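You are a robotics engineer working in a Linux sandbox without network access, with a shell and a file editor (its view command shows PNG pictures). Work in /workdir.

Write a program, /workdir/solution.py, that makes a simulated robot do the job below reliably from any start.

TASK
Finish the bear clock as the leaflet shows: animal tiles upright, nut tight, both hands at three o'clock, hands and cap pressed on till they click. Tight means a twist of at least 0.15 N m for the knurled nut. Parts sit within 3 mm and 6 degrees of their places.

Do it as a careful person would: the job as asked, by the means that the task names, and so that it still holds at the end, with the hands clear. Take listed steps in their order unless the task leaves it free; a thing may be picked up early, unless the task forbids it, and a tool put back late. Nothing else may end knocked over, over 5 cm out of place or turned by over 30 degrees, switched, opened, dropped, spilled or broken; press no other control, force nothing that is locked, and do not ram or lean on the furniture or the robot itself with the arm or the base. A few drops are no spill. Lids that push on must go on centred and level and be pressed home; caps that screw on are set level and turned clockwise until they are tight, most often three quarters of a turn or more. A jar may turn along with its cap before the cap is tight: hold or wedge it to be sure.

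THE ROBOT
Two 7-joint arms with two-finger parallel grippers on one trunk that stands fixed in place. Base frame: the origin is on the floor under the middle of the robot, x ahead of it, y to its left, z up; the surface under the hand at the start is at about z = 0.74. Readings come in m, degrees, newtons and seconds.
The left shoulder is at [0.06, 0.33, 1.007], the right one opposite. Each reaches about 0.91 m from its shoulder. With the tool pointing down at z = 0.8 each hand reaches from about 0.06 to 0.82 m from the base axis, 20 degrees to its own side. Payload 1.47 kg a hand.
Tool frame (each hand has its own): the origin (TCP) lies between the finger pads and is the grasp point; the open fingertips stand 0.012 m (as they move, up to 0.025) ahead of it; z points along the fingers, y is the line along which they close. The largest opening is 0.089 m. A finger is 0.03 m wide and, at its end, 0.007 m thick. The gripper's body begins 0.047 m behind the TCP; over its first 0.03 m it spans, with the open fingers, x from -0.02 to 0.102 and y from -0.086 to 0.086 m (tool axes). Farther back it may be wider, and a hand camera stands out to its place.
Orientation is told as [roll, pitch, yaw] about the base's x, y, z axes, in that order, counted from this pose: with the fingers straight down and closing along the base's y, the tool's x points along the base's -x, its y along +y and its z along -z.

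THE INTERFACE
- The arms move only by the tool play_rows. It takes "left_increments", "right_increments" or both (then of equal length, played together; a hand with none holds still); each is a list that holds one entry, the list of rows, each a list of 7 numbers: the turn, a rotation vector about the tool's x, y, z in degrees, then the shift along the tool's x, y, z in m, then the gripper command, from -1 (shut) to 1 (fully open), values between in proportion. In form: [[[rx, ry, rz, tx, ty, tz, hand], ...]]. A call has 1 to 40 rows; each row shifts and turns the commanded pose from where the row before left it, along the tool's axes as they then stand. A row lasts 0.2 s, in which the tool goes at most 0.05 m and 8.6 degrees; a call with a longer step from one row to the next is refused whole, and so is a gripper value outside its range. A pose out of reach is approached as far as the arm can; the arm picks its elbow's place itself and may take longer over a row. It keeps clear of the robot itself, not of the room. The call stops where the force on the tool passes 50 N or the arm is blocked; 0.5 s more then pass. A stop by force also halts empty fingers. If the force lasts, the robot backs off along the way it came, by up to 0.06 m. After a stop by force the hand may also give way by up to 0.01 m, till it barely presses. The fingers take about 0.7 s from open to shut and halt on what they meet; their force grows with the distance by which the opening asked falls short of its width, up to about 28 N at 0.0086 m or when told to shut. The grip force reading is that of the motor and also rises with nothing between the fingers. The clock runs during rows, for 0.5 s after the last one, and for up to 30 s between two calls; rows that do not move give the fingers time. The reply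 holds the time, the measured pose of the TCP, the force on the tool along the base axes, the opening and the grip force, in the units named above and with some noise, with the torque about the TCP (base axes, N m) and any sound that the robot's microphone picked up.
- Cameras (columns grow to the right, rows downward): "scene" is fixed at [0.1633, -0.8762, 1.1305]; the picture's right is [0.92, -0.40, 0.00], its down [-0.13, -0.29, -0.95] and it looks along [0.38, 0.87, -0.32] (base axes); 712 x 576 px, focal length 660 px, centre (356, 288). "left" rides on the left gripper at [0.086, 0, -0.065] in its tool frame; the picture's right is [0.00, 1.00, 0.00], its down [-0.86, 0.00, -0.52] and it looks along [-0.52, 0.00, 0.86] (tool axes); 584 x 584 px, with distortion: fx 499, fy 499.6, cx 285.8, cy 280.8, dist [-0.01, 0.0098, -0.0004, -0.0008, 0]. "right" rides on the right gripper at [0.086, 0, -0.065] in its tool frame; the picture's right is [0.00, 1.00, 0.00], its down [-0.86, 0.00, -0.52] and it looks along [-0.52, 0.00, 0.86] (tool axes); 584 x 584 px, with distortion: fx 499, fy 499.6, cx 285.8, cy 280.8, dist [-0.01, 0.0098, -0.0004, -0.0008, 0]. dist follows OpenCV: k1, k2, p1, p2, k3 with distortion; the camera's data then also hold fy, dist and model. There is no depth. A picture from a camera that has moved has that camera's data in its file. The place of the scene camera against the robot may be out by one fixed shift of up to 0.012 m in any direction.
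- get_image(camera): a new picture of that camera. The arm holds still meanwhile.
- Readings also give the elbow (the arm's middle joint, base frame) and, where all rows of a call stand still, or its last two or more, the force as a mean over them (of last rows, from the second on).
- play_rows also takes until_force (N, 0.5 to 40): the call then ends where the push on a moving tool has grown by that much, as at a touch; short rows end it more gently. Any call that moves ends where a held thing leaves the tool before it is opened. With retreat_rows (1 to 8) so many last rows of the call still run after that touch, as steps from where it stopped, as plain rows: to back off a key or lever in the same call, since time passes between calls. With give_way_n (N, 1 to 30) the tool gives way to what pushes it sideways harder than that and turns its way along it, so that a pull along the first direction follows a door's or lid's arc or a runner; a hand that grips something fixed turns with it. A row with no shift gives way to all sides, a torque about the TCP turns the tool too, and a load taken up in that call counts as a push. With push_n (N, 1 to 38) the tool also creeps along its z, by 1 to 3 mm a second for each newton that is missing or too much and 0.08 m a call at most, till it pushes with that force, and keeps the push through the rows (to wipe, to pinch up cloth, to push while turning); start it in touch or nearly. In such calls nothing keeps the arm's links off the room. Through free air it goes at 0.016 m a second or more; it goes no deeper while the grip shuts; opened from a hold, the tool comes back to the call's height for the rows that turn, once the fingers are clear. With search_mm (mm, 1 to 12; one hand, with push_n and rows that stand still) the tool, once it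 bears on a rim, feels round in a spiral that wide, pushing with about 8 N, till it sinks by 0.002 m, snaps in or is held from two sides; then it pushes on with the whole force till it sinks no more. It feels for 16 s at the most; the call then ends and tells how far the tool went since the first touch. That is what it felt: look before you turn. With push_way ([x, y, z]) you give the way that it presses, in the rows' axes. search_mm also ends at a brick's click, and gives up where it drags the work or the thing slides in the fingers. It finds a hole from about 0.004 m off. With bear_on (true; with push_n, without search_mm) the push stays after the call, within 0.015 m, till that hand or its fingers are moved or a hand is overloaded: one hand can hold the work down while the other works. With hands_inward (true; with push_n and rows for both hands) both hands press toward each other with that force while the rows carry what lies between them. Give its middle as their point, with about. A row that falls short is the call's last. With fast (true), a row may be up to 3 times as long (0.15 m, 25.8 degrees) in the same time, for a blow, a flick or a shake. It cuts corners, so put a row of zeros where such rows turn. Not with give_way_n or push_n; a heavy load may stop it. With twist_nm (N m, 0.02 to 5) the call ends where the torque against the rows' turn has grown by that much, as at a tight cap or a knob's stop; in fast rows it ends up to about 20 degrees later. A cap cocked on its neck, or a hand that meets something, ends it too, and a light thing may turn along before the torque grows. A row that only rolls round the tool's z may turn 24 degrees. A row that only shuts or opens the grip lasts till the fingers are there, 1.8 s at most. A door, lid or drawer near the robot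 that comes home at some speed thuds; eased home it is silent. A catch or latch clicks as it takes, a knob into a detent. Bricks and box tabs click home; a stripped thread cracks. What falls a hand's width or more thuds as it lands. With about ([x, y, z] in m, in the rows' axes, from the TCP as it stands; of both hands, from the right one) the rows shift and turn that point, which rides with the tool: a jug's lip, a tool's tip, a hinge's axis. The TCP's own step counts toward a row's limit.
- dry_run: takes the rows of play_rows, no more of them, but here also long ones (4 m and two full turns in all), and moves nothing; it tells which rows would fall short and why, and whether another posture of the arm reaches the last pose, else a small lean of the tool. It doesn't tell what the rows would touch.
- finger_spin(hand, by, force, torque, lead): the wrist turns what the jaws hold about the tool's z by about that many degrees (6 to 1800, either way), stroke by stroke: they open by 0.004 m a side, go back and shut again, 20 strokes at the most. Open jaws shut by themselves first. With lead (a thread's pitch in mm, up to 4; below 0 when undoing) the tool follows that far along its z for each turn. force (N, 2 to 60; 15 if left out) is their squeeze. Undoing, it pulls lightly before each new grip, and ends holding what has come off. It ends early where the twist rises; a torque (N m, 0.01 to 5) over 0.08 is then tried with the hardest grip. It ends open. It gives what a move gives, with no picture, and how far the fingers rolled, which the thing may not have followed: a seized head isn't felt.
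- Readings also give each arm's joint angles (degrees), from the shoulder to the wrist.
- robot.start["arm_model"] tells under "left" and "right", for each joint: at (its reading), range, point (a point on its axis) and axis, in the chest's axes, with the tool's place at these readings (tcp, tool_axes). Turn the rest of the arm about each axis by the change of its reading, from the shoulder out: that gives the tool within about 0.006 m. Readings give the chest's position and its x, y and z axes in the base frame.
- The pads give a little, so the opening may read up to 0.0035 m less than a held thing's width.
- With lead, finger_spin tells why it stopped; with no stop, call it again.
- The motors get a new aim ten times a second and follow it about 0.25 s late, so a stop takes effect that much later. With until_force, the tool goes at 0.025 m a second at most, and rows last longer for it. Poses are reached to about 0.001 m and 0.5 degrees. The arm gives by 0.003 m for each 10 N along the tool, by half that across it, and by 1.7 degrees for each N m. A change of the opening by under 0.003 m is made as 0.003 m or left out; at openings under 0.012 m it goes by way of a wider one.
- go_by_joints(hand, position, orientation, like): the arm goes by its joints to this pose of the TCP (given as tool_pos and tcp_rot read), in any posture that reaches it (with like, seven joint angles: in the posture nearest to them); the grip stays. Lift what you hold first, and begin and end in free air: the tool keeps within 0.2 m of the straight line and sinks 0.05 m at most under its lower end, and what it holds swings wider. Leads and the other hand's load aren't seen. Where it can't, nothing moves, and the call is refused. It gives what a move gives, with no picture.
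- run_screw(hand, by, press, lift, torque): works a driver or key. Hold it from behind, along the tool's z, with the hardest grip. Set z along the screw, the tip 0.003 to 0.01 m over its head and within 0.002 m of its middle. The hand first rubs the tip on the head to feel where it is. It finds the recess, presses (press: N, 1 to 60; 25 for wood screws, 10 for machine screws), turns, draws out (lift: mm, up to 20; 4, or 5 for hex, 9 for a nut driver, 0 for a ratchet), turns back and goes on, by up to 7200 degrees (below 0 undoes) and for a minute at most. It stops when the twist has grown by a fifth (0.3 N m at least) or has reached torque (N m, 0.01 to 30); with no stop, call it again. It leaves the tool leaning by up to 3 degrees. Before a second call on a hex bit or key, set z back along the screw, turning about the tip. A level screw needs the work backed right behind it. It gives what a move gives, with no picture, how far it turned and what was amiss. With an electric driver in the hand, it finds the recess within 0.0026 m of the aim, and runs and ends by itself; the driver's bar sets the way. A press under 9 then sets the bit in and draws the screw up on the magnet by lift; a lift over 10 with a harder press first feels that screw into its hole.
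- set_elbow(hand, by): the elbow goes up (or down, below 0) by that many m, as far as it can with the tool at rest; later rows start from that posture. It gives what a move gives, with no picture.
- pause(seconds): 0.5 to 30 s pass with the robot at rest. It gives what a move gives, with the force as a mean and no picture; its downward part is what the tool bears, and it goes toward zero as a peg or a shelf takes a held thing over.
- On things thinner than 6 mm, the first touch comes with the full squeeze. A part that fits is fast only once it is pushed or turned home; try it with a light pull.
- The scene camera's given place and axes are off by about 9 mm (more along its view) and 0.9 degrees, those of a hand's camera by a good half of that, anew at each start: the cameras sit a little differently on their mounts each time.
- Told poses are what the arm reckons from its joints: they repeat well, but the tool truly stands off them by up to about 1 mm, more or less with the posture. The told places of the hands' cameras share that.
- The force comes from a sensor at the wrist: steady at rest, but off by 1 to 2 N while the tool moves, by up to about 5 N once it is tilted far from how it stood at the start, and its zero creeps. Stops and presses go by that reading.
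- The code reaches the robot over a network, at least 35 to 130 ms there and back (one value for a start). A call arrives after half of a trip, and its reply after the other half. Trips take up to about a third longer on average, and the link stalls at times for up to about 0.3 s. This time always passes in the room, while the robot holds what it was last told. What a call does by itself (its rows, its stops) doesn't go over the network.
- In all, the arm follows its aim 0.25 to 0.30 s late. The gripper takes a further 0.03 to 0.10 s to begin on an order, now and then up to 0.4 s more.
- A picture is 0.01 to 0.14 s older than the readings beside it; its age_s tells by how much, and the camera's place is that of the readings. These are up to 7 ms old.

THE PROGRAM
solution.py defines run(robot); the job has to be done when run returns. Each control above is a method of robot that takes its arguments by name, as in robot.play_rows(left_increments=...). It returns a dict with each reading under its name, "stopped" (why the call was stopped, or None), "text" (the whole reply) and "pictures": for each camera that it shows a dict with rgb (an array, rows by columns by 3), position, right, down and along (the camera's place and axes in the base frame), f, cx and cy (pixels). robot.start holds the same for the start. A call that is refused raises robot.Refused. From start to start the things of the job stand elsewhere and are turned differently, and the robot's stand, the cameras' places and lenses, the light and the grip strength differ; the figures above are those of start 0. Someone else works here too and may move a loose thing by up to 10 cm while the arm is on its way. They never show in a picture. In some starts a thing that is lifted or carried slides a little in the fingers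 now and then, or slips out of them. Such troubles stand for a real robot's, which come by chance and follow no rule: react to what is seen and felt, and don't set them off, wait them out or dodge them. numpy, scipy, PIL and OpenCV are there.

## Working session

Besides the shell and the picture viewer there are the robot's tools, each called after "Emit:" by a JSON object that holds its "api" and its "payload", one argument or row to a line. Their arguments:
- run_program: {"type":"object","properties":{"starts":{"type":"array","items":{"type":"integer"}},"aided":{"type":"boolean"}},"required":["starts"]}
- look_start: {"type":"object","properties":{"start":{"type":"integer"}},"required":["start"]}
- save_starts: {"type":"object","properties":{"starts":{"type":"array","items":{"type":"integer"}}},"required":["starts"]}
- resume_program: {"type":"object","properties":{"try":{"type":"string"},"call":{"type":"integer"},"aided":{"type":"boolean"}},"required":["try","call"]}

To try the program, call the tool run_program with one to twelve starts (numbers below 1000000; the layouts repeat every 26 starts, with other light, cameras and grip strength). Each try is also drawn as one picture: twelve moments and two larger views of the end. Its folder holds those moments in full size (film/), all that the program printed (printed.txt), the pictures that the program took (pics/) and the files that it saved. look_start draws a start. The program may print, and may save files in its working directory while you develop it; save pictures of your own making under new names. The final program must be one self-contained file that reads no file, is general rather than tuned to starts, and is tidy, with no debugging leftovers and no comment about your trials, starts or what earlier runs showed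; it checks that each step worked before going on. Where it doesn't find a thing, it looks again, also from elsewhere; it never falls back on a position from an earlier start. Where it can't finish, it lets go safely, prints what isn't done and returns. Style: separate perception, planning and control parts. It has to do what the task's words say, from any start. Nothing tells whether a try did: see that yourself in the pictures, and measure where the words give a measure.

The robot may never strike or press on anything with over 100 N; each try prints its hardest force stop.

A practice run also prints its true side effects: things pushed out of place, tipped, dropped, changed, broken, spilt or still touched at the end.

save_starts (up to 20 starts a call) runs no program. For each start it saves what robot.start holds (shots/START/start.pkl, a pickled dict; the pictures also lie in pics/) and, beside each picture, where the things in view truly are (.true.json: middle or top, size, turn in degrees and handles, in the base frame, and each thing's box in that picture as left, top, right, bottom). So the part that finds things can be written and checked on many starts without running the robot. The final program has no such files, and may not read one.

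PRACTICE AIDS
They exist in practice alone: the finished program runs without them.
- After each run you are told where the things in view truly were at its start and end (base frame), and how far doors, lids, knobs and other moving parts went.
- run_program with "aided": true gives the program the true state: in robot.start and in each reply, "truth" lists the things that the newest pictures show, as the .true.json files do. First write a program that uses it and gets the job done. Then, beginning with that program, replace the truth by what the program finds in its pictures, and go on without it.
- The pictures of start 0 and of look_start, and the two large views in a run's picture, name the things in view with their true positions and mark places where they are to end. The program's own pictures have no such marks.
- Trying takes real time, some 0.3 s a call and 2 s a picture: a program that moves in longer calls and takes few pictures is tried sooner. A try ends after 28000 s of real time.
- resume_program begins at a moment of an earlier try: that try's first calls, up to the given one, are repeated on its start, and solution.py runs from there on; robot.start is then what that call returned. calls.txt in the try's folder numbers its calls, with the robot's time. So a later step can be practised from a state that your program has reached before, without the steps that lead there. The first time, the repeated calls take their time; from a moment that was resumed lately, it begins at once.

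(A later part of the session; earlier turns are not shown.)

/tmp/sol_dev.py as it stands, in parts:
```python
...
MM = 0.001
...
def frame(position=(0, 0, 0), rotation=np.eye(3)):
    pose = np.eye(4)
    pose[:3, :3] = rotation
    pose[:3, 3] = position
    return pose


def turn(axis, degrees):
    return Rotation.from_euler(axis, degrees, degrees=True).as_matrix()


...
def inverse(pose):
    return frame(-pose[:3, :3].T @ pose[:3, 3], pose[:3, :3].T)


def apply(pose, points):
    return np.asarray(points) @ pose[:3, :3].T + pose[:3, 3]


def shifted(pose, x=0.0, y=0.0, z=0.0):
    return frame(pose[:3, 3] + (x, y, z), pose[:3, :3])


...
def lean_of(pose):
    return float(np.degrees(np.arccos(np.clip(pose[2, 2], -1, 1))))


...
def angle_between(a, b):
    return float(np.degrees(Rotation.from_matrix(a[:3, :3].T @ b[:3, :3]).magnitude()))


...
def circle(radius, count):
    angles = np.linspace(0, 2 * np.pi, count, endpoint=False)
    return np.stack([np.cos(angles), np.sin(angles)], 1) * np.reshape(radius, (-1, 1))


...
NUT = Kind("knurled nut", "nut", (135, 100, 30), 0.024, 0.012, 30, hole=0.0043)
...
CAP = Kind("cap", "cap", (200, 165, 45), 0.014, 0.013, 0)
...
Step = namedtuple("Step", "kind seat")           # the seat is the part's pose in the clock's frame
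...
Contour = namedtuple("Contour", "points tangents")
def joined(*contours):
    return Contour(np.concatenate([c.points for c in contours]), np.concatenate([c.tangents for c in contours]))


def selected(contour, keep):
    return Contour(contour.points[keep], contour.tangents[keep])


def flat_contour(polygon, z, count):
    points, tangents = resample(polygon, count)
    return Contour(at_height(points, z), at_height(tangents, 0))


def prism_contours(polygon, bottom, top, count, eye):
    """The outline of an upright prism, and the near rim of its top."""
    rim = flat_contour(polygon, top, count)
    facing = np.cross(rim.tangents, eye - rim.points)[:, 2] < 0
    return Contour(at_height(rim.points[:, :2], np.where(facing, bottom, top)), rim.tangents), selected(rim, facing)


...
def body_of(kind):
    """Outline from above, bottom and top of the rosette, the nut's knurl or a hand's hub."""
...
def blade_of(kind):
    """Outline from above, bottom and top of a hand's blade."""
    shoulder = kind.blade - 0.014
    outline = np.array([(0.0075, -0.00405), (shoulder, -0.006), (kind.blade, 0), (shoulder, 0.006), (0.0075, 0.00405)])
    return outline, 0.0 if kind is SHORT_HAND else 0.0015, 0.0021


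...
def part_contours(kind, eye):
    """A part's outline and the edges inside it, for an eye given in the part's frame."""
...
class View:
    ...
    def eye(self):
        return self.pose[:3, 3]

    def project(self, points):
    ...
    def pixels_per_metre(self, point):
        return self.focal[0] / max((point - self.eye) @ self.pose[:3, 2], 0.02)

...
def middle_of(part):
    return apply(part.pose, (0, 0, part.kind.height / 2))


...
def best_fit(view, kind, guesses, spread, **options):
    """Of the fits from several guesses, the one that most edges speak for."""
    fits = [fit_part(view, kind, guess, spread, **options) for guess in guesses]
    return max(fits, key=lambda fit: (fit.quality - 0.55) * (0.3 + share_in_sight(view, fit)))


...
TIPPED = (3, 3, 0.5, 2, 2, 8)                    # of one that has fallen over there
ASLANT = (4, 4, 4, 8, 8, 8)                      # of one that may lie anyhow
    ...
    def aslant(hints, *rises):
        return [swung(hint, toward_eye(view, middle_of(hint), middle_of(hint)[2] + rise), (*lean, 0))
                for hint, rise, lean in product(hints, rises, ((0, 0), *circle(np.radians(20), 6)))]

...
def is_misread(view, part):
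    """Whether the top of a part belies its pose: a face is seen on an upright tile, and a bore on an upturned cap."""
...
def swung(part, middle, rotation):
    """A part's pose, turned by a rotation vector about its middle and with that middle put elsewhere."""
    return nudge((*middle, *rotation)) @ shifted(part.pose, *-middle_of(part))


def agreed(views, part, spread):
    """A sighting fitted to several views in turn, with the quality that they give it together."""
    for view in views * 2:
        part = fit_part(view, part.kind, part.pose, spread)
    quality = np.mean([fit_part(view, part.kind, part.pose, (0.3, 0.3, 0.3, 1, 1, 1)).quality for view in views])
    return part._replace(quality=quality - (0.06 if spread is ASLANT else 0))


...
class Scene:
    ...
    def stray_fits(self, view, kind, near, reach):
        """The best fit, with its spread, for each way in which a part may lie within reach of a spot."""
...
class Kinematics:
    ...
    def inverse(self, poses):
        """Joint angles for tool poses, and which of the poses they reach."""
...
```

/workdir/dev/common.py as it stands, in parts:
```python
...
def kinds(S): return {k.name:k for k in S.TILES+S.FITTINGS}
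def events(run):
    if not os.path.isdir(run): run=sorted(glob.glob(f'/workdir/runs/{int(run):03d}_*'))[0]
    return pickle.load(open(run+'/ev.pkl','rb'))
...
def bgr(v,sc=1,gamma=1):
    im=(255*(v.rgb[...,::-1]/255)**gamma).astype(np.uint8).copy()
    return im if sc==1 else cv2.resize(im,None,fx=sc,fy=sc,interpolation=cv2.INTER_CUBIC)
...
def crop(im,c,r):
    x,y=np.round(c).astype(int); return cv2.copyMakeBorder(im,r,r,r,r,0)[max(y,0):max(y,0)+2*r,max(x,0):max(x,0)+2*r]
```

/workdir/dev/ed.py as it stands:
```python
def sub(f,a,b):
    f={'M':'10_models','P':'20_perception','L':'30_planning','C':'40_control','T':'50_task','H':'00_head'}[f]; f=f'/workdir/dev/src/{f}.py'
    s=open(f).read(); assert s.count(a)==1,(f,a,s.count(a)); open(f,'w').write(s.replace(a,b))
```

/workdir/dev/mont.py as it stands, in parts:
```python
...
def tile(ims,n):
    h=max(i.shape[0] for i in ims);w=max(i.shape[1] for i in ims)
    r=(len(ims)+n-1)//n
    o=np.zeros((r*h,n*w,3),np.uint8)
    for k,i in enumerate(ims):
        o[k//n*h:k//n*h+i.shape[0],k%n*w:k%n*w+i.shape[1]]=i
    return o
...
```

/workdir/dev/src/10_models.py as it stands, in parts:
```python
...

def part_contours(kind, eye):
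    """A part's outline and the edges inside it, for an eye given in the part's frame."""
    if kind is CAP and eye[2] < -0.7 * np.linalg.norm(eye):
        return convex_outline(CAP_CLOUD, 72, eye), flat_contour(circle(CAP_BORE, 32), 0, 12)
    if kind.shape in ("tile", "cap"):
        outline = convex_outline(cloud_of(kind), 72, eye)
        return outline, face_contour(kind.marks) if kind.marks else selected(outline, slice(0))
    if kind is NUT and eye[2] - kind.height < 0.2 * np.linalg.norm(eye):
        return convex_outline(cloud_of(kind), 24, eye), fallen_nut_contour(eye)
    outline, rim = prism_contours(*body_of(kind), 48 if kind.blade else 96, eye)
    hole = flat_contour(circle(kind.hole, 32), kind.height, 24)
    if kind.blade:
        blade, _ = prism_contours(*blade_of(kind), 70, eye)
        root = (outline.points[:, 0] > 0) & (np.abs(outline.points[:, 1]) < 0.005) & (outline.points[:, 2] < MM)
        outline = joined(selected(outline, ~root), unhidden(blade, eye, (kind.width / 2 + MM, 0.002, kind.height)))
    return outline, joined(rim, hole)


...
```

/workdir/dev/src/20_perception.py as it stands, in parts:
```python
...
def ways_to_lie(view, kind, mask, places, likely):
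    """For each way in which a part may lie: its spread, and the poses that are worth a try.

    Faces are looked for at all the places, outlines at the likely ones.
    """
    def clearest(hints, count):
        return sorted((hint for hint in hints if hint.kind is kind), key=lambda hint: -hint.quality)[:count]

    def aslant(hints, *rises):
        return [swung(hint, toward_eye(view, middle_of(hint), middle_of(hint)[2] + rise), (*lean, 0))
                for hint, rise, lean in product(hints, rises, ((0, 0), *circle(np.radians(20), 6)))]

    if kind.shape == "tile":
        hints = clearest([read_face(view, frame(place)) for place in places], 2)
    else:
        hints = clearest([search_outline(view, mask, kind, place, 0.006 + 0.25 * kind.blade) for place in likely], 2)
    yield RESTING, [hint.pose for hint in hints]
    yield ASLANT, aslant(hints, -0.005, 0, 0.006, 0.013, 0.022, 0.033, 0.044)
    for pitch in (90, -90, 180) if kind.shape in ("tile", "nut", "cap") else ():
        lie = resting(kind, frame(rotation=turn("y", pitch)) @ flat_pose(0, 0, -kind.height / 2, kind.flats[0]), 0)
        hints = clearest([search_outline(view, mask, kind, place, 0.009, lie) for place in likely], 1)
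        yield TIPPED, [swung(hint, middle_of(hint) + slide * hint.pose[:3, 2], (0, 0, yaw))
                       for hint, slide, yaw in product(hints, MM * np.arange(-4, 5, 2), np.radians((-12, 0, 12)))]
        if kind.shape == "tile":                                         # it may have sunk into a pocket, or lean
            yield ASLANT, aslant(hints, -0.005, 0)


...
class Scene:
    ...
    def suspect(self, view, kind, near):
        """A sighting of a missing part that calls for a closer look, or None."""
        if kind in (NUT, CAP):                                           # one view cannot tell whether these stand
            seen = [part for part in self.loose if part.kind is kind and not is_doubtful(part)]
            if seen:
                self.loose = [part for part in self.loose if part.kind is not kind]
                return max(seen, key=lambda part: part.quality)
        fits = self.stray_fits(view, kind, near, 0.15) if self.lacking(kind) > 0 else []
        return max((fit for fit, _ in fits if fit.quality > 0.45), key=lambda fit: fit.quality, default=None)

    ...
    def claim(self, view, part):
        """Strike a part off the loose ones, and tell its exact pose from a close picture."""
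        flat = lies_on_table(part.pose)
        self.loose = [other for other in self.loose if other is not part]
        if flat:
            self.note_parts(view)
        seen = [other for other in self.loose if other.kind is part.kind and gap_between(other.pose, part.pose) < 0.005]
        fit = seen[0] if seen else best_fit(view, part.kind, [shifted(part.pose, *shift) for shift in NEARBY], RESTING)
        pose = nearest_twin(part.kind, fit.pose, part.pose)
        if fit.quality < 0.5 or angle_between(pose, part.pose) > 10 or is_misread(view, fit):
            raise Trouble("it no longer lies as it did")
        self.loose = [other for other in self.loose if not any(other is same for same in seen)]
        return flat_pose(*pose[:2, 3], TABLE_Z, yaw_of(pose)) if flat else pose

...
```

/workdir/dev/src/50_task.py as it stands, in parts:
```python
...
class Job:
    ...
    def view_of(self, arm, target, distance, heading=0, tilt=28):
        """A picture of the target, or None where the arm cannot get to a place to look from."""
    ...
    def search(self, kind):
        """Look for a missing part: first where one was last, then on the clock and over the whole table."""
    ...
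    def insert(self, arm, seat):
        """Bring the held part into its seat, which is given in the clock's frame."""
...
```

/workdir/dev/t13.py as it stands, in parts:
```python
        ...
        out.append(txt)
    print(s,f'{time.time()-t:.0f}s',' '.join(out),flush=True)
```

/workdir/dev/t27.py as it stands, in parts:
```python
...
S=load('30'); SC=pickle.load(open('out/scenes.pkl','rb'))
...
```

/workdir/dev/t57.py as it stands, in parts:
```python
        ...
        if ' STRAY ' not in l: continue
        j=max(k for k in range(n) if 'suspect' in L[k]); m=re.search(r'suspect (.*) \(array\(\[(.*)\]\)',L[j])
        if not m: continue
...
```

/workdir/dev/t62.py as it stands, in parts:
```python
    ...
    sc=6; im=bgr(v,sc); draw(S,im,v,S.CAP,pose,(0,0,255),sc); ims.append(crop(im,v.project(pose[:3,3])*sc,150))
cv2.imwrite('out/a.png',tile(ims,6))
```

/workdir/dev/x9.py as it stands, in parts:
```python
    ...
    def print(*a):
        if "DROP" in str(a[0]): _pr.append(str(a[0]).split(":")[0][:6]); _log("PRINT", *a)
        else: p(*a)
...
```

```bash
cd /workdir; cat > dev/sumlog.py <<'E'
import sys,re
run=sys.argv[1]; a,b=float(sys.argv[2]),float(sys.argv[3]); pic=None
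for l in open(f'runs/{run}/log.txt'):
    w=l.split()
    try: t=float(w[0])
    except: continue
    if ' picture ' in l: pic=w[3]
    if a<=t<=b and re.search('DROPPED|STRAY|PLAN|PRINT|clearing|held|SEATED|SUNK',l):
        l=re.sub(r'array|np.float64|\s+(?=[\]\s])|(?<=\d)\.\d\d(?=[\s,\]])(?<!0\.\d\d)','',l.strip()); print(f'p{pic}',l[:125])
E
python dev/sumlog.py 059_start24 700 800; python dev/sumlog.py 059_start24 1060 1170; echo; python dev/sumlog.py 059_start17 370 475;  python dev/sumlog.py 059_start17 736 800 | head -5; python dev/sumlog.py 059_start17 1200 1410
```

```text
p96 755.1 STRAY green flower tile [696 136.7 754] rel [113 227 -15] 90 0.8
p96 755.1 PLAN green flower tile False ('left', ([701, 132]), 'tilt', 80, 'cost', (1.37)) 0.2s
p97 764.5 PRINT green flower tile: it no longer lies as it did
p102 789.0 STRAY green flower tile [696 136.9 754] rel [113 227 -15] 89 0.83
p102 789.0 PLAN green flower tile False ('left', ([701, 132]), 'tilt', 79, 'cost', (1.89)) 0.2s
p103 798.0 PRINT green flower tile: it no longer lies as it did
p152 1077.1 held short hand [ 0.11 -0.7 -0.78 -0.09 0.28 0.31] q0.96 0.0s
p152 1082.3 SUNK True short hand [-0.15 -0.17 -1 -0.28 -0.09 0.22]
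p153 1084.5 SEATED True short hand [-0.56 0.22 0.6 0.19 0.22 -0.27] 0.91
p155 1096.7 SEATED True short hand [-0.59 -0.22 -0.61 0.06 0.18 -0.2] 0.85
p155 1096.7 PLAN long hand True ('right', ([ 732, -416]), 'tilt', 0, 'cost', (1.63)) 0.1s
p156 1109.1 DROPPED long hand rel [ 24 -54 48]
p156 1111.1 PRINT long hand: DROP
p161 1130.6 STRAY long hand [ 617 -205 778] rel [ 34 -114 8] 29 0.54
p163 1147.8 PLAN long hand False None 6.7s
p164 1158.2 PLAN green flower tile False ('left', ([701.9 , 132]), 'tilt', 80, 'cost', (1.31)) 0.1s
p165 1165.8 PRINT green flower tile: it no longer lies as it did

p35 372.3 held cow tile [ 0.61 -0.45 -0.3 0.01 0.18 -0.21] q0.85 0.0s
p35 375.2 SUNK True cow tile [ 0.22 -0.1 0.03 -0.02 -0.14 0.24]
p36 377.5 SEATED True cow tile [ 0.36 0.01 0.39 0.03 -0.06 -0.26] 0.82
p36 377.5 PLAN hen tile True ('right', ([ 566, -369]), 'tilt', 10, 'cost', (1.46)) 0.1s
p37 388.1 DROPPED hen tile rel [ 32 -138. 22]
p37 390.4 PRINT hen tile: DROP
p42 413.9 STRAY hen tile [ 651 -201 756] rel [ 16 -158 -13] 48 0.87
p42 413.9 clearing True -0.0
p42 413.9 PLAN hen tile False ('right', ([ 649, -206]), 'tilt', 38, 'cost', (0.89)) 2.5s
p43 428.1 PRINT hen tile: it no longer lies as it did
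p48 451.8 STRAY hen tile [ 650.84 -201 756] rel [ 16.9 -159 -14] 48 0.87
p48 451.8 clearing True 0.0
p48 451.8 PLAN hen tile False ('right', ([ 649, -206]), 'tilt', 38, 'cost', (0.88)) 2.6s
p49 470.9 PRINT hen tile: it no longer lies as it did
p91 736.4 PRINT hen tile: it no longer lies as it did
p96 759.1 STRAY hen tile [ 650.98 -201.8 755] rel [ 16 -159 -14] 48 0.87
p96 759.1 PLAN piglet tile False ('right', ([ 642, -225]), 'tilt', 20, 'cost', (3.47)) 6.1s
p98 793.2 held piglet tile [-0.61 -0.05 0.34 0.26 -0.09 -0.63] q0.76 0.0s
p166 1209.2 STRAY short hand [ 609 -156.9 774] rel [ -24 -114 4] 0 0.86
p166 1209.2 PLAN short hand False ('left', ([ 609, -156.9]), 'tilt', 27, 'cost', (3.85)) 1.9s
p168 1228.7 held short hand [ 0.93 0.39 -0.81 0.06 0.17 -0.33] q0.97 0.0s
p169 1238.7 PLAN short hand True ('left', ([413, -1]), 'tilt', 0, 'cost', (1.13)) 0.1s
p171 1250.8 held short hand [-0.26 -0.02 -0.41 -0.16 0.37 -0.15] q0.99 0.0s
p171 1255.9 SUNK True short hand [-0.21 0.11 -0.46 0.09 -0.3 0.12]
p172 1258.2 SEATED True short hand [-0.24 -0. 0.64 0.08 0.1 -0.05] 0.87
p174 1270.8 SEATED True short hand [-0.52 -0.2 -0.79 -0.08 0.18 0.23] 0.86
p174 1270.8 PLAN long hand True ('right', ([ 704, -426]), 'tilt', 0, 'cost', (1.71)) 0.1s
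p175 1285.2 DROPPED long hand rel [ 59 -325.7 -14]
p175 1287.3 PRINT long hand: DROP
p177 1295.8 PLAN long hand True ('right', ([ 700.53, -403]), 'tilt', 0, 'cost', (1.62)) 0.1s
p178 1311.4 DROPPED long hand rel [ 2 -18 62]
p178 1313.7 PRINT long hand: DROP
p183 1332.0 STRAY long hand [649 -83 775] rel [ 15 -41 4] 0 0.68
p183 1332.0 PLAN long hand False None 7.3s
p184 1351.8 clearing True -0.0
p184 1351.8 PLAN hen tile False ('right', ([ 649.9 , -206]), 'tilt', 48, 'cost', (0.75)) 1.8s
p185 1357.3 PRINT hen tile: it no longer lies as it did
p187 1364.8 PLAN hen tile True ('right', ([ 649, -209]), 'tilt', 20, 'cost', (1.79)) 0.1s
p189 1377.6 held hen tile [ 1 -0.33 0.46 -0.22 0.11 0.02] q0.90 0.0s
p189 1380.4 SUNK True hen tile [ 0.09 -0.1 0.1 -0.02 -0.12 -0.18]
p190 1382.7 SEATED True hen tile [-0.05 0.09 0.44 0.02 0.27 -0.16] 0.92
p190 1382.7 PLAN long hand False None 7.8s
p191 1394.4 PLAN long hand False None 7.6s
p192 1405.8 PRINT Not done: long hand, cap
p192 1405.8 PRINT drops 6
```

```bash
cd /workdir; cat > dev/t64.py <<'E'
# raw + overlay crops: run:(x,y,z):pics ...
from t27 import *
K=kinds(S); rows=[]; ims=[]; DD={}
for arg in sys.argv[2:]:
    run,P,pics=arg.split(':'); D=DD.setdefault(run,None) or events('runs/'+run); DD[run]=D; P=np.array(eval(P))/1e3
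    for i in eval(pics):
        e=D['ev'][i]; v=view_of(S,D,i); sc=3; r=int(float(sys.argv[1])*v.pixels_per_metre(P)); im=bgr(v,sc); c=v.project(P)*sc
        for f in e['fits']:
            if f[0] in('part','held'):
                k=K[f[1]]; c2=S.joined(*S.part_contours(k,S.apply(S.inverse(f[2]),v.eye))[:1 if k.shape=='tile' else 2])
                for u in v.project(S.apply(f[2],c2.points)): cv2.circle(im,tuple(np.round((u+.5)*sc-.5).astype(int)),max(1,r//45),(0,255,0) if k.name!='green flower tile' else (0,0,255),-1)
        im=cv2.resize(crop(im,np.clip(c,0,584*sc-1),r*sc),(240,240),interpolation=cv2.INTER_AREA); cv2.putText(im,f'{run[9:]} {i}',(2,14),0,.5,(0,255,255),1); ims.append(im)
cv2.imwrite('out/a.png',tile(ims,min(len(ims),5)))
E
OMP_NUM_THREADS=1 python dev/t64.py 0.06 "059_start24:696,137,754:[93,94,95,96,97]" "059_start17:651,-201,756:[39,40,41,42,43]" "059_start24:630,-228,765:[158,159,160,161,162]" "059_start17:670,-92,775:[179,180,181,182,183]"
```

```text
(no output)
```

View /workdir/out/a.png

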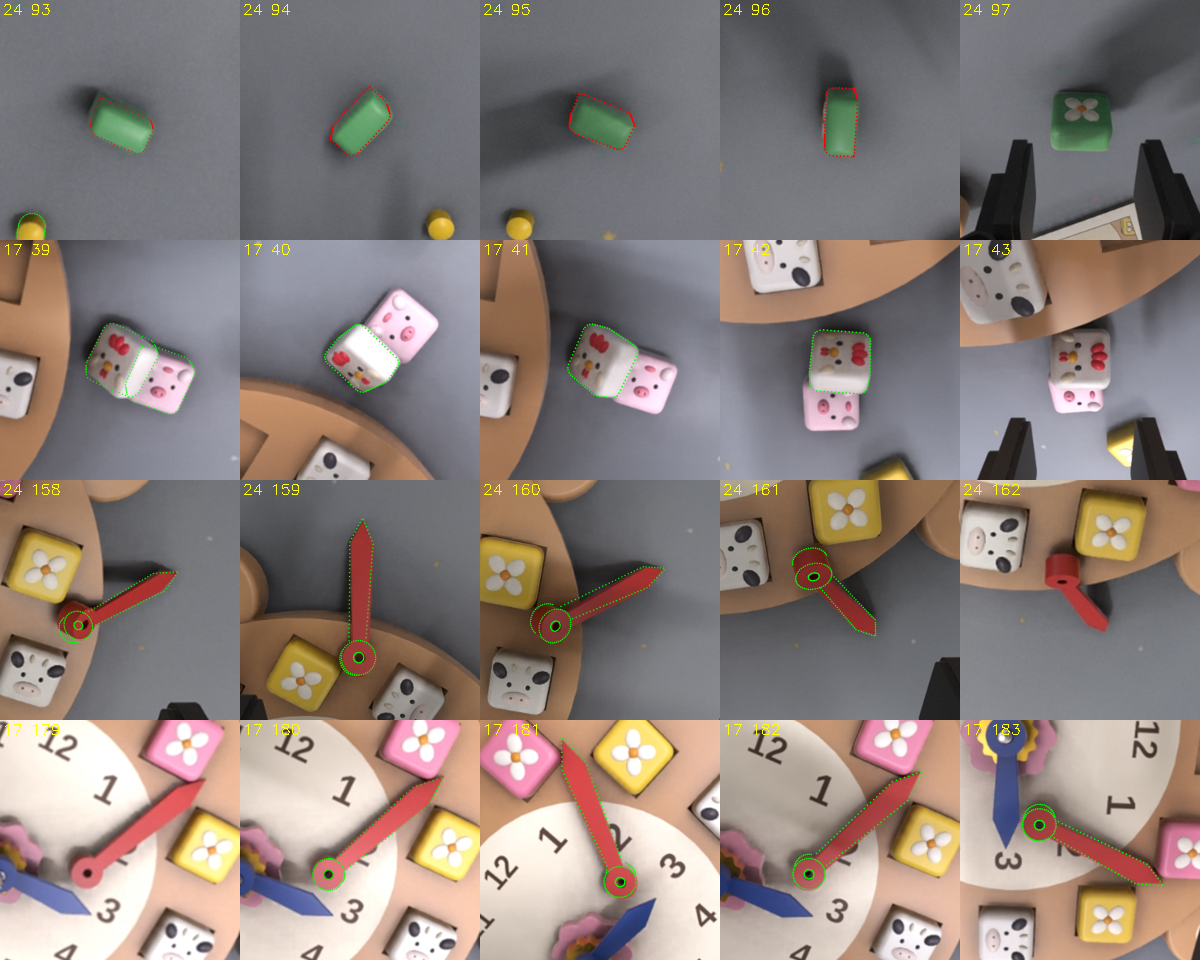

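```bash
cd /workdir; cat > /tmp/c.py <<'E'
import sys; sys.path.insert(0,'dev')
from t27 import *
K=kinds(S)
for run,i in (('059_start24',97),('059_start17',43)):
    D=events('runs/'+run); f=[f for f in D['ev'][i-1]['fits'] if f[0]=='part'][-1]; v=view_of(S,D,i); k=K[f[1]]
    fit=S.best_fit(v,k,[S.shifted(f[2],*s) for s in S.NEARBY],S.RESTING); print(run,round(fit.quality,2),S.is_misread(v,fit))
E
OMP_NUM_THREADS=1 python /tmp/c.py; python dev/sumlog.py 059_start10 860 1030;  python dev/sumlog.py 059_start10 1490 1770; echo; python dev/sumlog.py 059_start20 1340 1500
```

```text
059_start24 0.78 True
059_start17 0.67 True
p106 864.0 PLAN long hand True ('right', ([ 663, -115]), 'tilt', 0, 'cost', (0.97)) 0.1s
p107 878.1 DROPPED long hand rel [ 3 -19 61]
p107 880.4 PRINT long hand: DROP
p112 900.9 STRAY long hand [643 -5 775] rel [ 9 -64 5.1] 0 0.72
p112 900.9 PLAN long hand False ('right', ([643, -5]), 'tilt', 20, 'cost', (3.44)) 2.7s
p113 929.4 #466 r play_r 1 [644.1 -5.6 805.8] F [0.3, 1.8, 1.8] Mz -0.09 w 0.0 J [ 36 46 -2 79 -23 53 91] stopped in row 1 (right 
p113 929.4 PRINT long hand: the fingers closed to 0 mm
p118 951.0 STRAY long hand [660.13 -5 774] rel [ 25 -64.5 5] 0 0.71
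p118 951.0 PLAN long hand True ('left', ([660.13, -5]), 'tilt', 0, 'cost', (1.61)) 0.1s
p119 976.8 PRINT long hand: the fingers did not get down to it
p124 998.1 STRAY long hand [659 -6 774] rel [ 26.2 -64 4] 0 0.71
p124 998.1 PLAN long hand True ('right', ([659, -6]), 'tilt', 0, 'cost', (2.09)) 0.1s
p125 1023.8 PRINT long hand: the fingers did not get down to it
p203 1506.9 STRAY long hand [661.4 -5 774] rel [ 27 -64 5] 0 0.69
p203 1506.9 PLAN long hand False ('left', ([661.4 , -5]), 'tilt', 20, 'cost', (3.12)) 2.3s
p205 1534.9 held long hand [ 0.68 -0.56 0.14 0.48 0.93 0.83] q0.56 0.2s
p206 1545.0 PLAN long hand True ('right', ([413, -2]), 'tilt', 0, 'cost', (1.16)) 0.1s
p208 1561.7 held long hand [ 0.45 -0.34 0.06 -1 2 1] q0.38 0.3s
p208 1561.7 PRINT long hand: it is not seen in the fingers
p209 1566.2 held long hand [ 0.51 -0.04 0.12 -1 2 0.8] q0.37 0.2s
p211 1577.6 PLAN long hand True ('right', ([405, 58]), 'tilt', 0, 'cost', (1.11)) 0.1s
p213 1590.0 held long hand [ 0.03 -0.41 0.19 -0.21 0.41 0.53] q0.28 0.2s
p213 1590.0 PRINT long hand: it is not seen in the fingers
p214 1594.4 held long hand [ 0.78 -0.19 1 -3 8 5.9] q0.47 0.2s
p217 1609.6 PLAN long hand True ('left', ([404, 58]), 'tilt', 0, 'cost', (1.12)) 0.1s
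p219 1625.1 held long hand [ 0.88 -0.19 -0.22 -1 2 -0.26] q0.48 0.2s
p219 1629.2 SUNK True long hand [-0.6 0.45 0.84 -0.03 -0.07 -0.04]
p220 1631.4 SEATED False long hand [ 0.14 -0.12 -0.35 -0.21 0.8 6] 0.55
p221 1635.0 SEATED False long hand [ 0.23 0.18 -0.85 0.38 0.3 10.22] 0.67
p222 1637.9 SEATED False long hand [ 0.6 -0.23 0.4 -0.97 -0.01 8] 0.76
p222 1637.9 PRINT long hand: it does not sit in its place
p227 1654.9 STRAY long hand [634 58 807.3] rel [ 0.49 -0.65 37] 7 0.58
p247 1748.9 PLAN long hand True ('left', ([634, 57.9]), 'tilt', 0, 'cost', (0.41)) 0.1s
p248 1759.1 SUNK True long hand [-0.52 -0.06 -0.27 0.1 0.07 0.05]
p249 1761.4 SEATED False long hand [-0.04 0.32 0.16 0.35 0.51 -7] 0.51
p250 1764.3 SEATED False long hand [ 0.32 0.28 -0.34 1 0.18 -9] 0.79
p251 1767.4 SEATED False long hand [ 0.62 -0.08 1 -0.01 0.23 -10.16] 0.6
p251 1767.4 PRINT long hand: it does not sit in its place

p186 1371.0 PLAN long hand False ('right', ([ 632.5 , -138]), 'tilt', 0, 'cost', (2.32)) 2.2s
p188 1387.8 held long hand [ 0.15 0.48 0.04 0.21 0.42 -0.76] q0.42 0.3s
p189 1395.9 PLAN long hand True ('right', ([415, 0.89]), 'tilt', 0, 'cost', (1.1)) 0.1s
p191 1407.9 held long hand [-0.73 0.72 0.41 -0.86 2 -2] q0.36 0.2s
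p191 1407.9 PRINT long hand: it is not seen in the fingers
p192 1412.3 held long hand [-0.28 0.52 0.39 -1 2 -2] q0.34 0.2s
p194 1423.3 PLAN long hand True ('right', ([402.7 , -39]), 'tilt', 0, 'cost', (1.1)) 0.1s
p196 1435.4 held long hand [-0.42 0.63 0.37 -1 2 -2] q0.47 0.2s
p196 1445.0 #771 r play_r 5 {'push_n': 6, 'search_mm': 2} [631.3 -43. 830.3] F [0.2, 0.9, 0.6] Mz 0.02 w 0.0156 J [30 38 -5 86 4 5
p196 1445.0 SUNK True long hand [-0.77 0.59 0.27 0.2 0.53 -0.07]
p197 1447.6 SEATED False long hand [ 0.54 -0.19 0.32 -0.32 0.63 12.5] 0.67
p198 1450.2 SEATED False long hand [ 0.8 -0.17 1.1 -1 -0.24 12] 0.82
p199 1453.0 SEATED False long hand [ 0.48 0.01 0.56 -0.12 0.3 11] 0.57
p199 1453.0 PRINT long hand: it does not sit in its place
p208 1494.2 STRAY long hand [633 -40.86 808] rel [ 0.33 -0. 38] 1 0.59
```

```bash
cd /workdir; OMP_NUM_THREADS=1 python dev/t64.py 0.05 "059_start10:660,-20,775:[110,111,112,113,119]" "059_start10:420,0,745:[206,207,208,211,212]" "059_start20:420,0,745:[189,190,191,194,195]"; python - <<'E'
import cv2
im=cv2.imread('out/a.png'); cv2.imwrite('out/a.png',cv2.resize(im,None,fx=1.4,fy=1.4,interpolation=cv2.INTER_CUBIC))
E
```

```text
(no output)
```

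View /workdir/out/a.png

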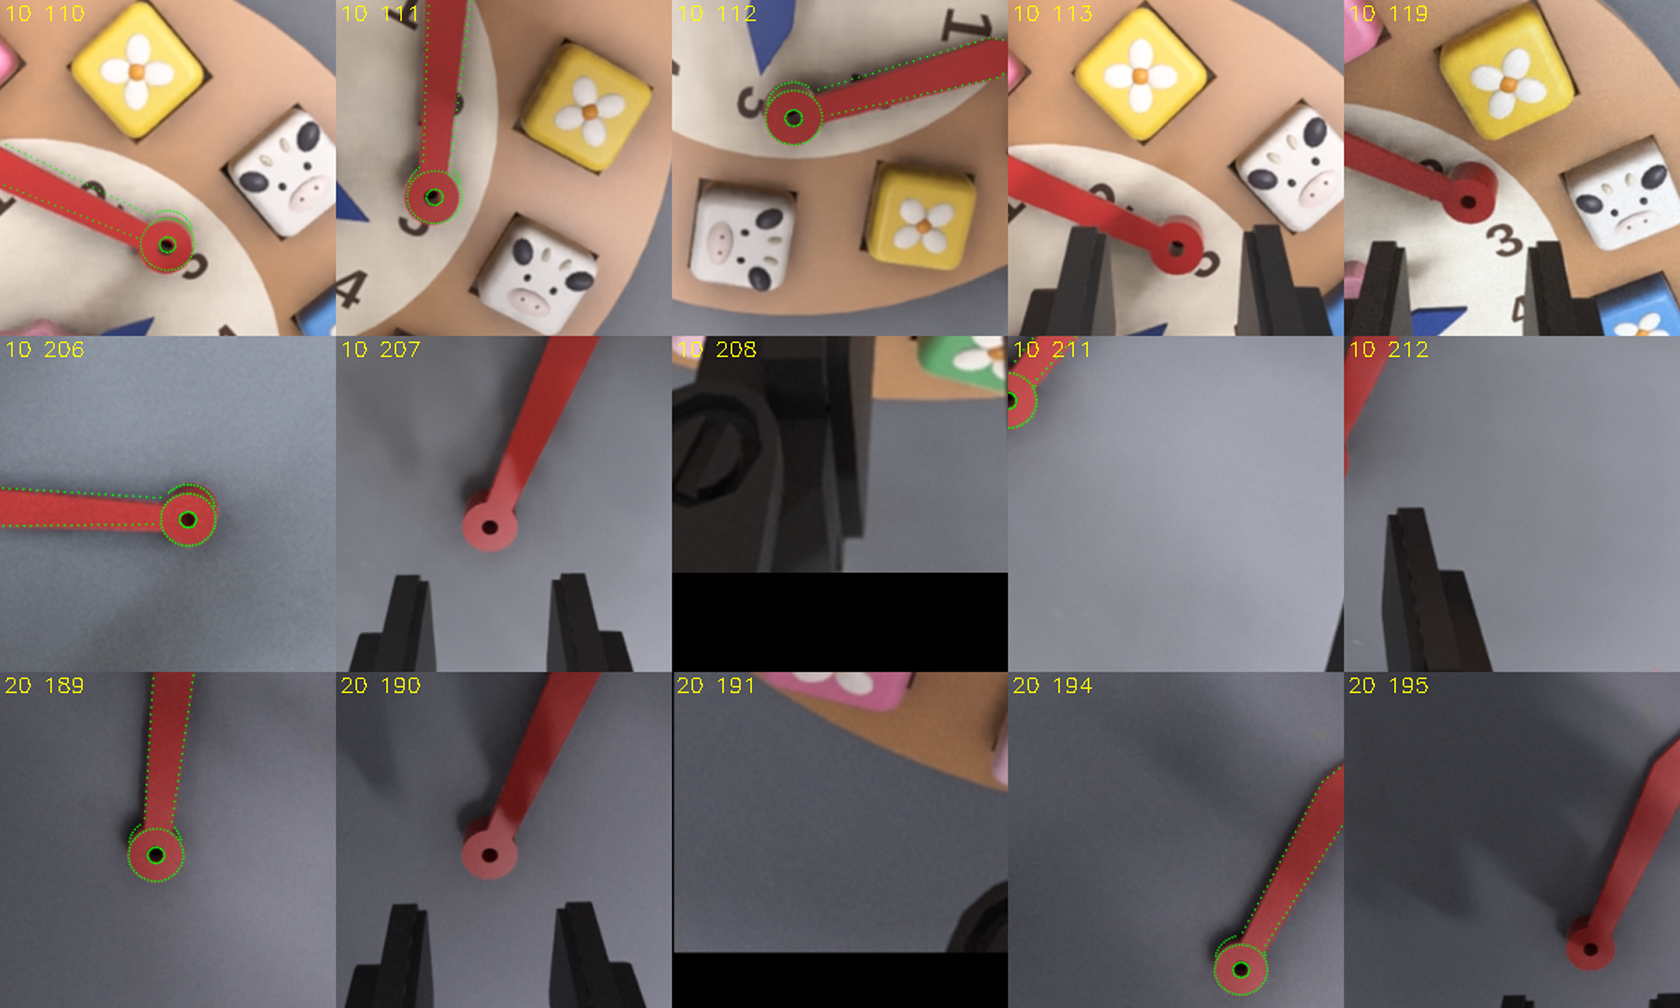

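```bash
cd /workdir; python - <<'E'
import sys; sys.path.insert(0,'dev')
from ed import sub
sub('M','''    outline, rim = prism_contours(*body_of(kind), 48 if kind.blade else 96, eye)
    hole = flat_contour(circle(kind.hole, 32), kind.height, 24)
    if kind.blade:
''','''    if kind.blade and eye[2] < 0:
        return upturned_hand_contours(kind, eye)
    outline, rim = prism_contours(*body_of(kind), 48 if kind.blade else 96, eye)
    hole = flat_contour(circle(kind.hole, 32), kind.height, 24)
    if kind.blade:
''')
sub('M','''def part_contours(kind, eye):''','''def upturned(kind):
    """The pose of a part that stands on its head, in the frame that it would have standing on its foot."""
    return frame((0, 0, kind.height), turn("x", 180))


def upturned_hand_contours(kind, eye):
    over, (shape, bottom, top) = upturned(kind), blade_of(kind)
    hub = prism_contours(*body_of(kind), 48, apply(over, eye))
    hub, rim = (selected(edge, (edge.points[:, 0] < 0) | (np.abs(edge.points[:, 1]) > 0.005)) for edge in hub)
    blade, _ = prism_contours(shape, kind.height - top, kind.height - bottom, 70, apply(over, eye))
    blade = selected(blade, blade.points[:, 0] > kind.width / 2 + MM)
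    hole = flat_contour(circle(kind.hole, 32), kind.height, 24)
    return [Contour(apply(over, edge.points), edge.tangents @ over[:3, :3])
            for edge in (joined(hub, blade), joined(rim, hole))]


def part_contours(kind, eye):''')
sub('P','''    for pitch in (90, -90, 180) if''','''    if kind.blade:                                                       # upturned, it rests on its hub and its tip
        hints = [hint._replace(pose=hint.pose @ frame(rotation=turn("y", 6)) @ upturned(kind)) for hint in hints]
        yield TIPPED, [swung(hint, middle_of(hint), (0, 0, yaw)) for hint in hints for yaw in np.radians((-4, 0, 4))]
        yield ASLANT, aslant(hints, -0.005, 0, 0.006, 0.013, 0.022)
    for pitch in (90, -90, 180) if''')
sub('P','''        if kind in (NUT, CAP):                                           # one view cannot tell whether these stand
''','''        if kind.shape in ("nut", "hand", "cap"):                         # one view cannot tell whether these stand
''')
sub('P','''angle_between(pose, part.pose) > 10 or is_misread(view, fit):''','''angle_between(pose, part.pose) > 10 or flat and is_misread(view, fit):''')
E
cat > dev/t65.py <<'E'
# all hypotheses for recorded hand inspections
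from t27 import *
import re
K=kinds(S); ims=[]; seen=[]
for run in sorted(glob.glob(sys.argv[1])):
    L=open(run+'/log.txt').read().splitlines(); D=None
    for n,l in enumerate(L):
        if ' STRAY ' not in l or ' hand ' not in l: continue
        j=max(k for k in range(n) if 'suspect' in L[k]); m=re.search(r'suspect (.*) \(array\(\[(.*)\]\)',L[j])
        if not m: continue
        idx=[int(x.split()[3]) for x in L[j:n] if ' picture ' in x]; first=[int(x.split()[3]) for x in L[:j] if ' picture ' in x][-1]
        p=np.array(list(map(float,m[2].split(','))))/1e3
        if any(r==run and np.linalg.norm(q[:2]-p[:2])<.012 for r,q in seen): continue
        seen.append((run,p)); D=D or events(run); e=D['ev'][first]; kind=K[m[1]]
        sc=S.Scene(e['clock'],D['ev'][16]['clock'][:2,3],e['leaflet'],[],[S.Step(K[n],s) for n,s in e['done']])
        views=[view_of(S,D,i) for i in idx]; t=time.time()
        fits=[S.agreed(views,*f) for v in views for f in sc.stray_fits(v,kind,p[:2],0.015+kind.blade)]
        up=max([f for f in fits if S.lean_of(f.pose)<90],key=lambda f:f.quality); dn=max([f for f in fits if S.lean_of(f.pose)>90],key=lambda f:f.quality,default=up)
        print(run[5:],idx[0],kind.name,np.round((p-sc.clock[:3,3])*1e3),'up',round(up.quality,2),round(S.lean_of(up.pose)),round(S.middle_of(up)[2]*1e3,1),'down',round(dn.quality,2),round(S.lean_of(dn.pose)),round(S.middle_of(dn)[2]*1e3,1),f'{time.time()-t:.0f}s',flush=True)
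        b=max(up,dn,key=lambda f:f.quality); v=views[-1]; P=S.apply(b.pose,(0.02,0,0.005)); im=bgr(v,3)
        for u in v.project(S.apply(b.pose,S.joined(*S.part_contours(kind,S.apply(S.inverse(b.pose),v.eye))).points)): cv2.circle(im,tuple(np.round((u+.5)*3-.5).astype(int)),2,(0,255,0),-1)
        im=cv2.resize(crop(im,v.project(P)*3,int(0.045*3*v.pixels_per_metre(P))),(260,260),interpolation=cv2.INTER_AREA); cv2.putText(im,f'{run[14:]} {idx[0]} {S.lean_of(b.pose):.0f}',(2,14),0,.5,(255,0,0),1); ims.append(im)
cv2.imwrite('out/a.png',tile(ims,6))
E
OMP_NUM_THREADS=1 python dev/t65.py "runs/059_*"; grep -c "DROPPED.*hand" runs/059_*/log.txt | cut -d: -f2 | tr '\n' ' '
```

```text
059_start10 110 long hand [ 10. -65.   7.] up 0.72 0 775.0 down 0.95 174 775.3 12s
059_start10 116 long hand [ 26. -65.   8.] up 0.7 0 775.0 down 0.95 175 775.2 12s
059_start10 225 long hand [-0.  1. 38.] up 0.58 7 807.3 down 0.85 178 807.3 12s
059_start14 89 long hand [-15. -67.   3.] up 0.87 9 775.1 down 0.81 174 775.0 11s
059_start14 98 long hand [-155.   38.  -18.] up 0.73 44 748.0 down 0.34 163 740.6 12s
059_start17 154 short hand [ -98. -423.  -25.] up 0.96 0 745.0 down 0.73 179 744.5 8s
059_start17 164 short hand [ -27. -113.   -1.] up 0.86 0 775.0 down 0.72 170 774.7 4s
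059_start17 181 long hand [ 13. -44.   2.] up 0.68 0 775.1 down 0.91 173 775.0 11s
059_start20 140 short hand [-121. -302.  -25.] up 0.99 0 745.2 down 0.76 180 744.6 6s
059_start20 146 short hand [ -80. -182.  -28.] up 0.94 0 745.1 down 0.77 180 745.1 6s
059_start20 164 long hand [  2. -97.  18.] up 0.51 15 785.4 down 0.89 166 786.1 11s
059_start20 206 long hand [ 1. -2. 36.] up 0.59 0 808.5 down 0.88 178 808.3 12s
059_start20 395 long hand [-60.  23.   5.] up 0.97 0 774.8 down 0.79 178 774.1 11s
059_start24 159 long hand [  20. -131.  -32.] up 0.54 29 778.7 down 0.88 145 779.2 11s
2 2 3 4 4 1 0 0 
```

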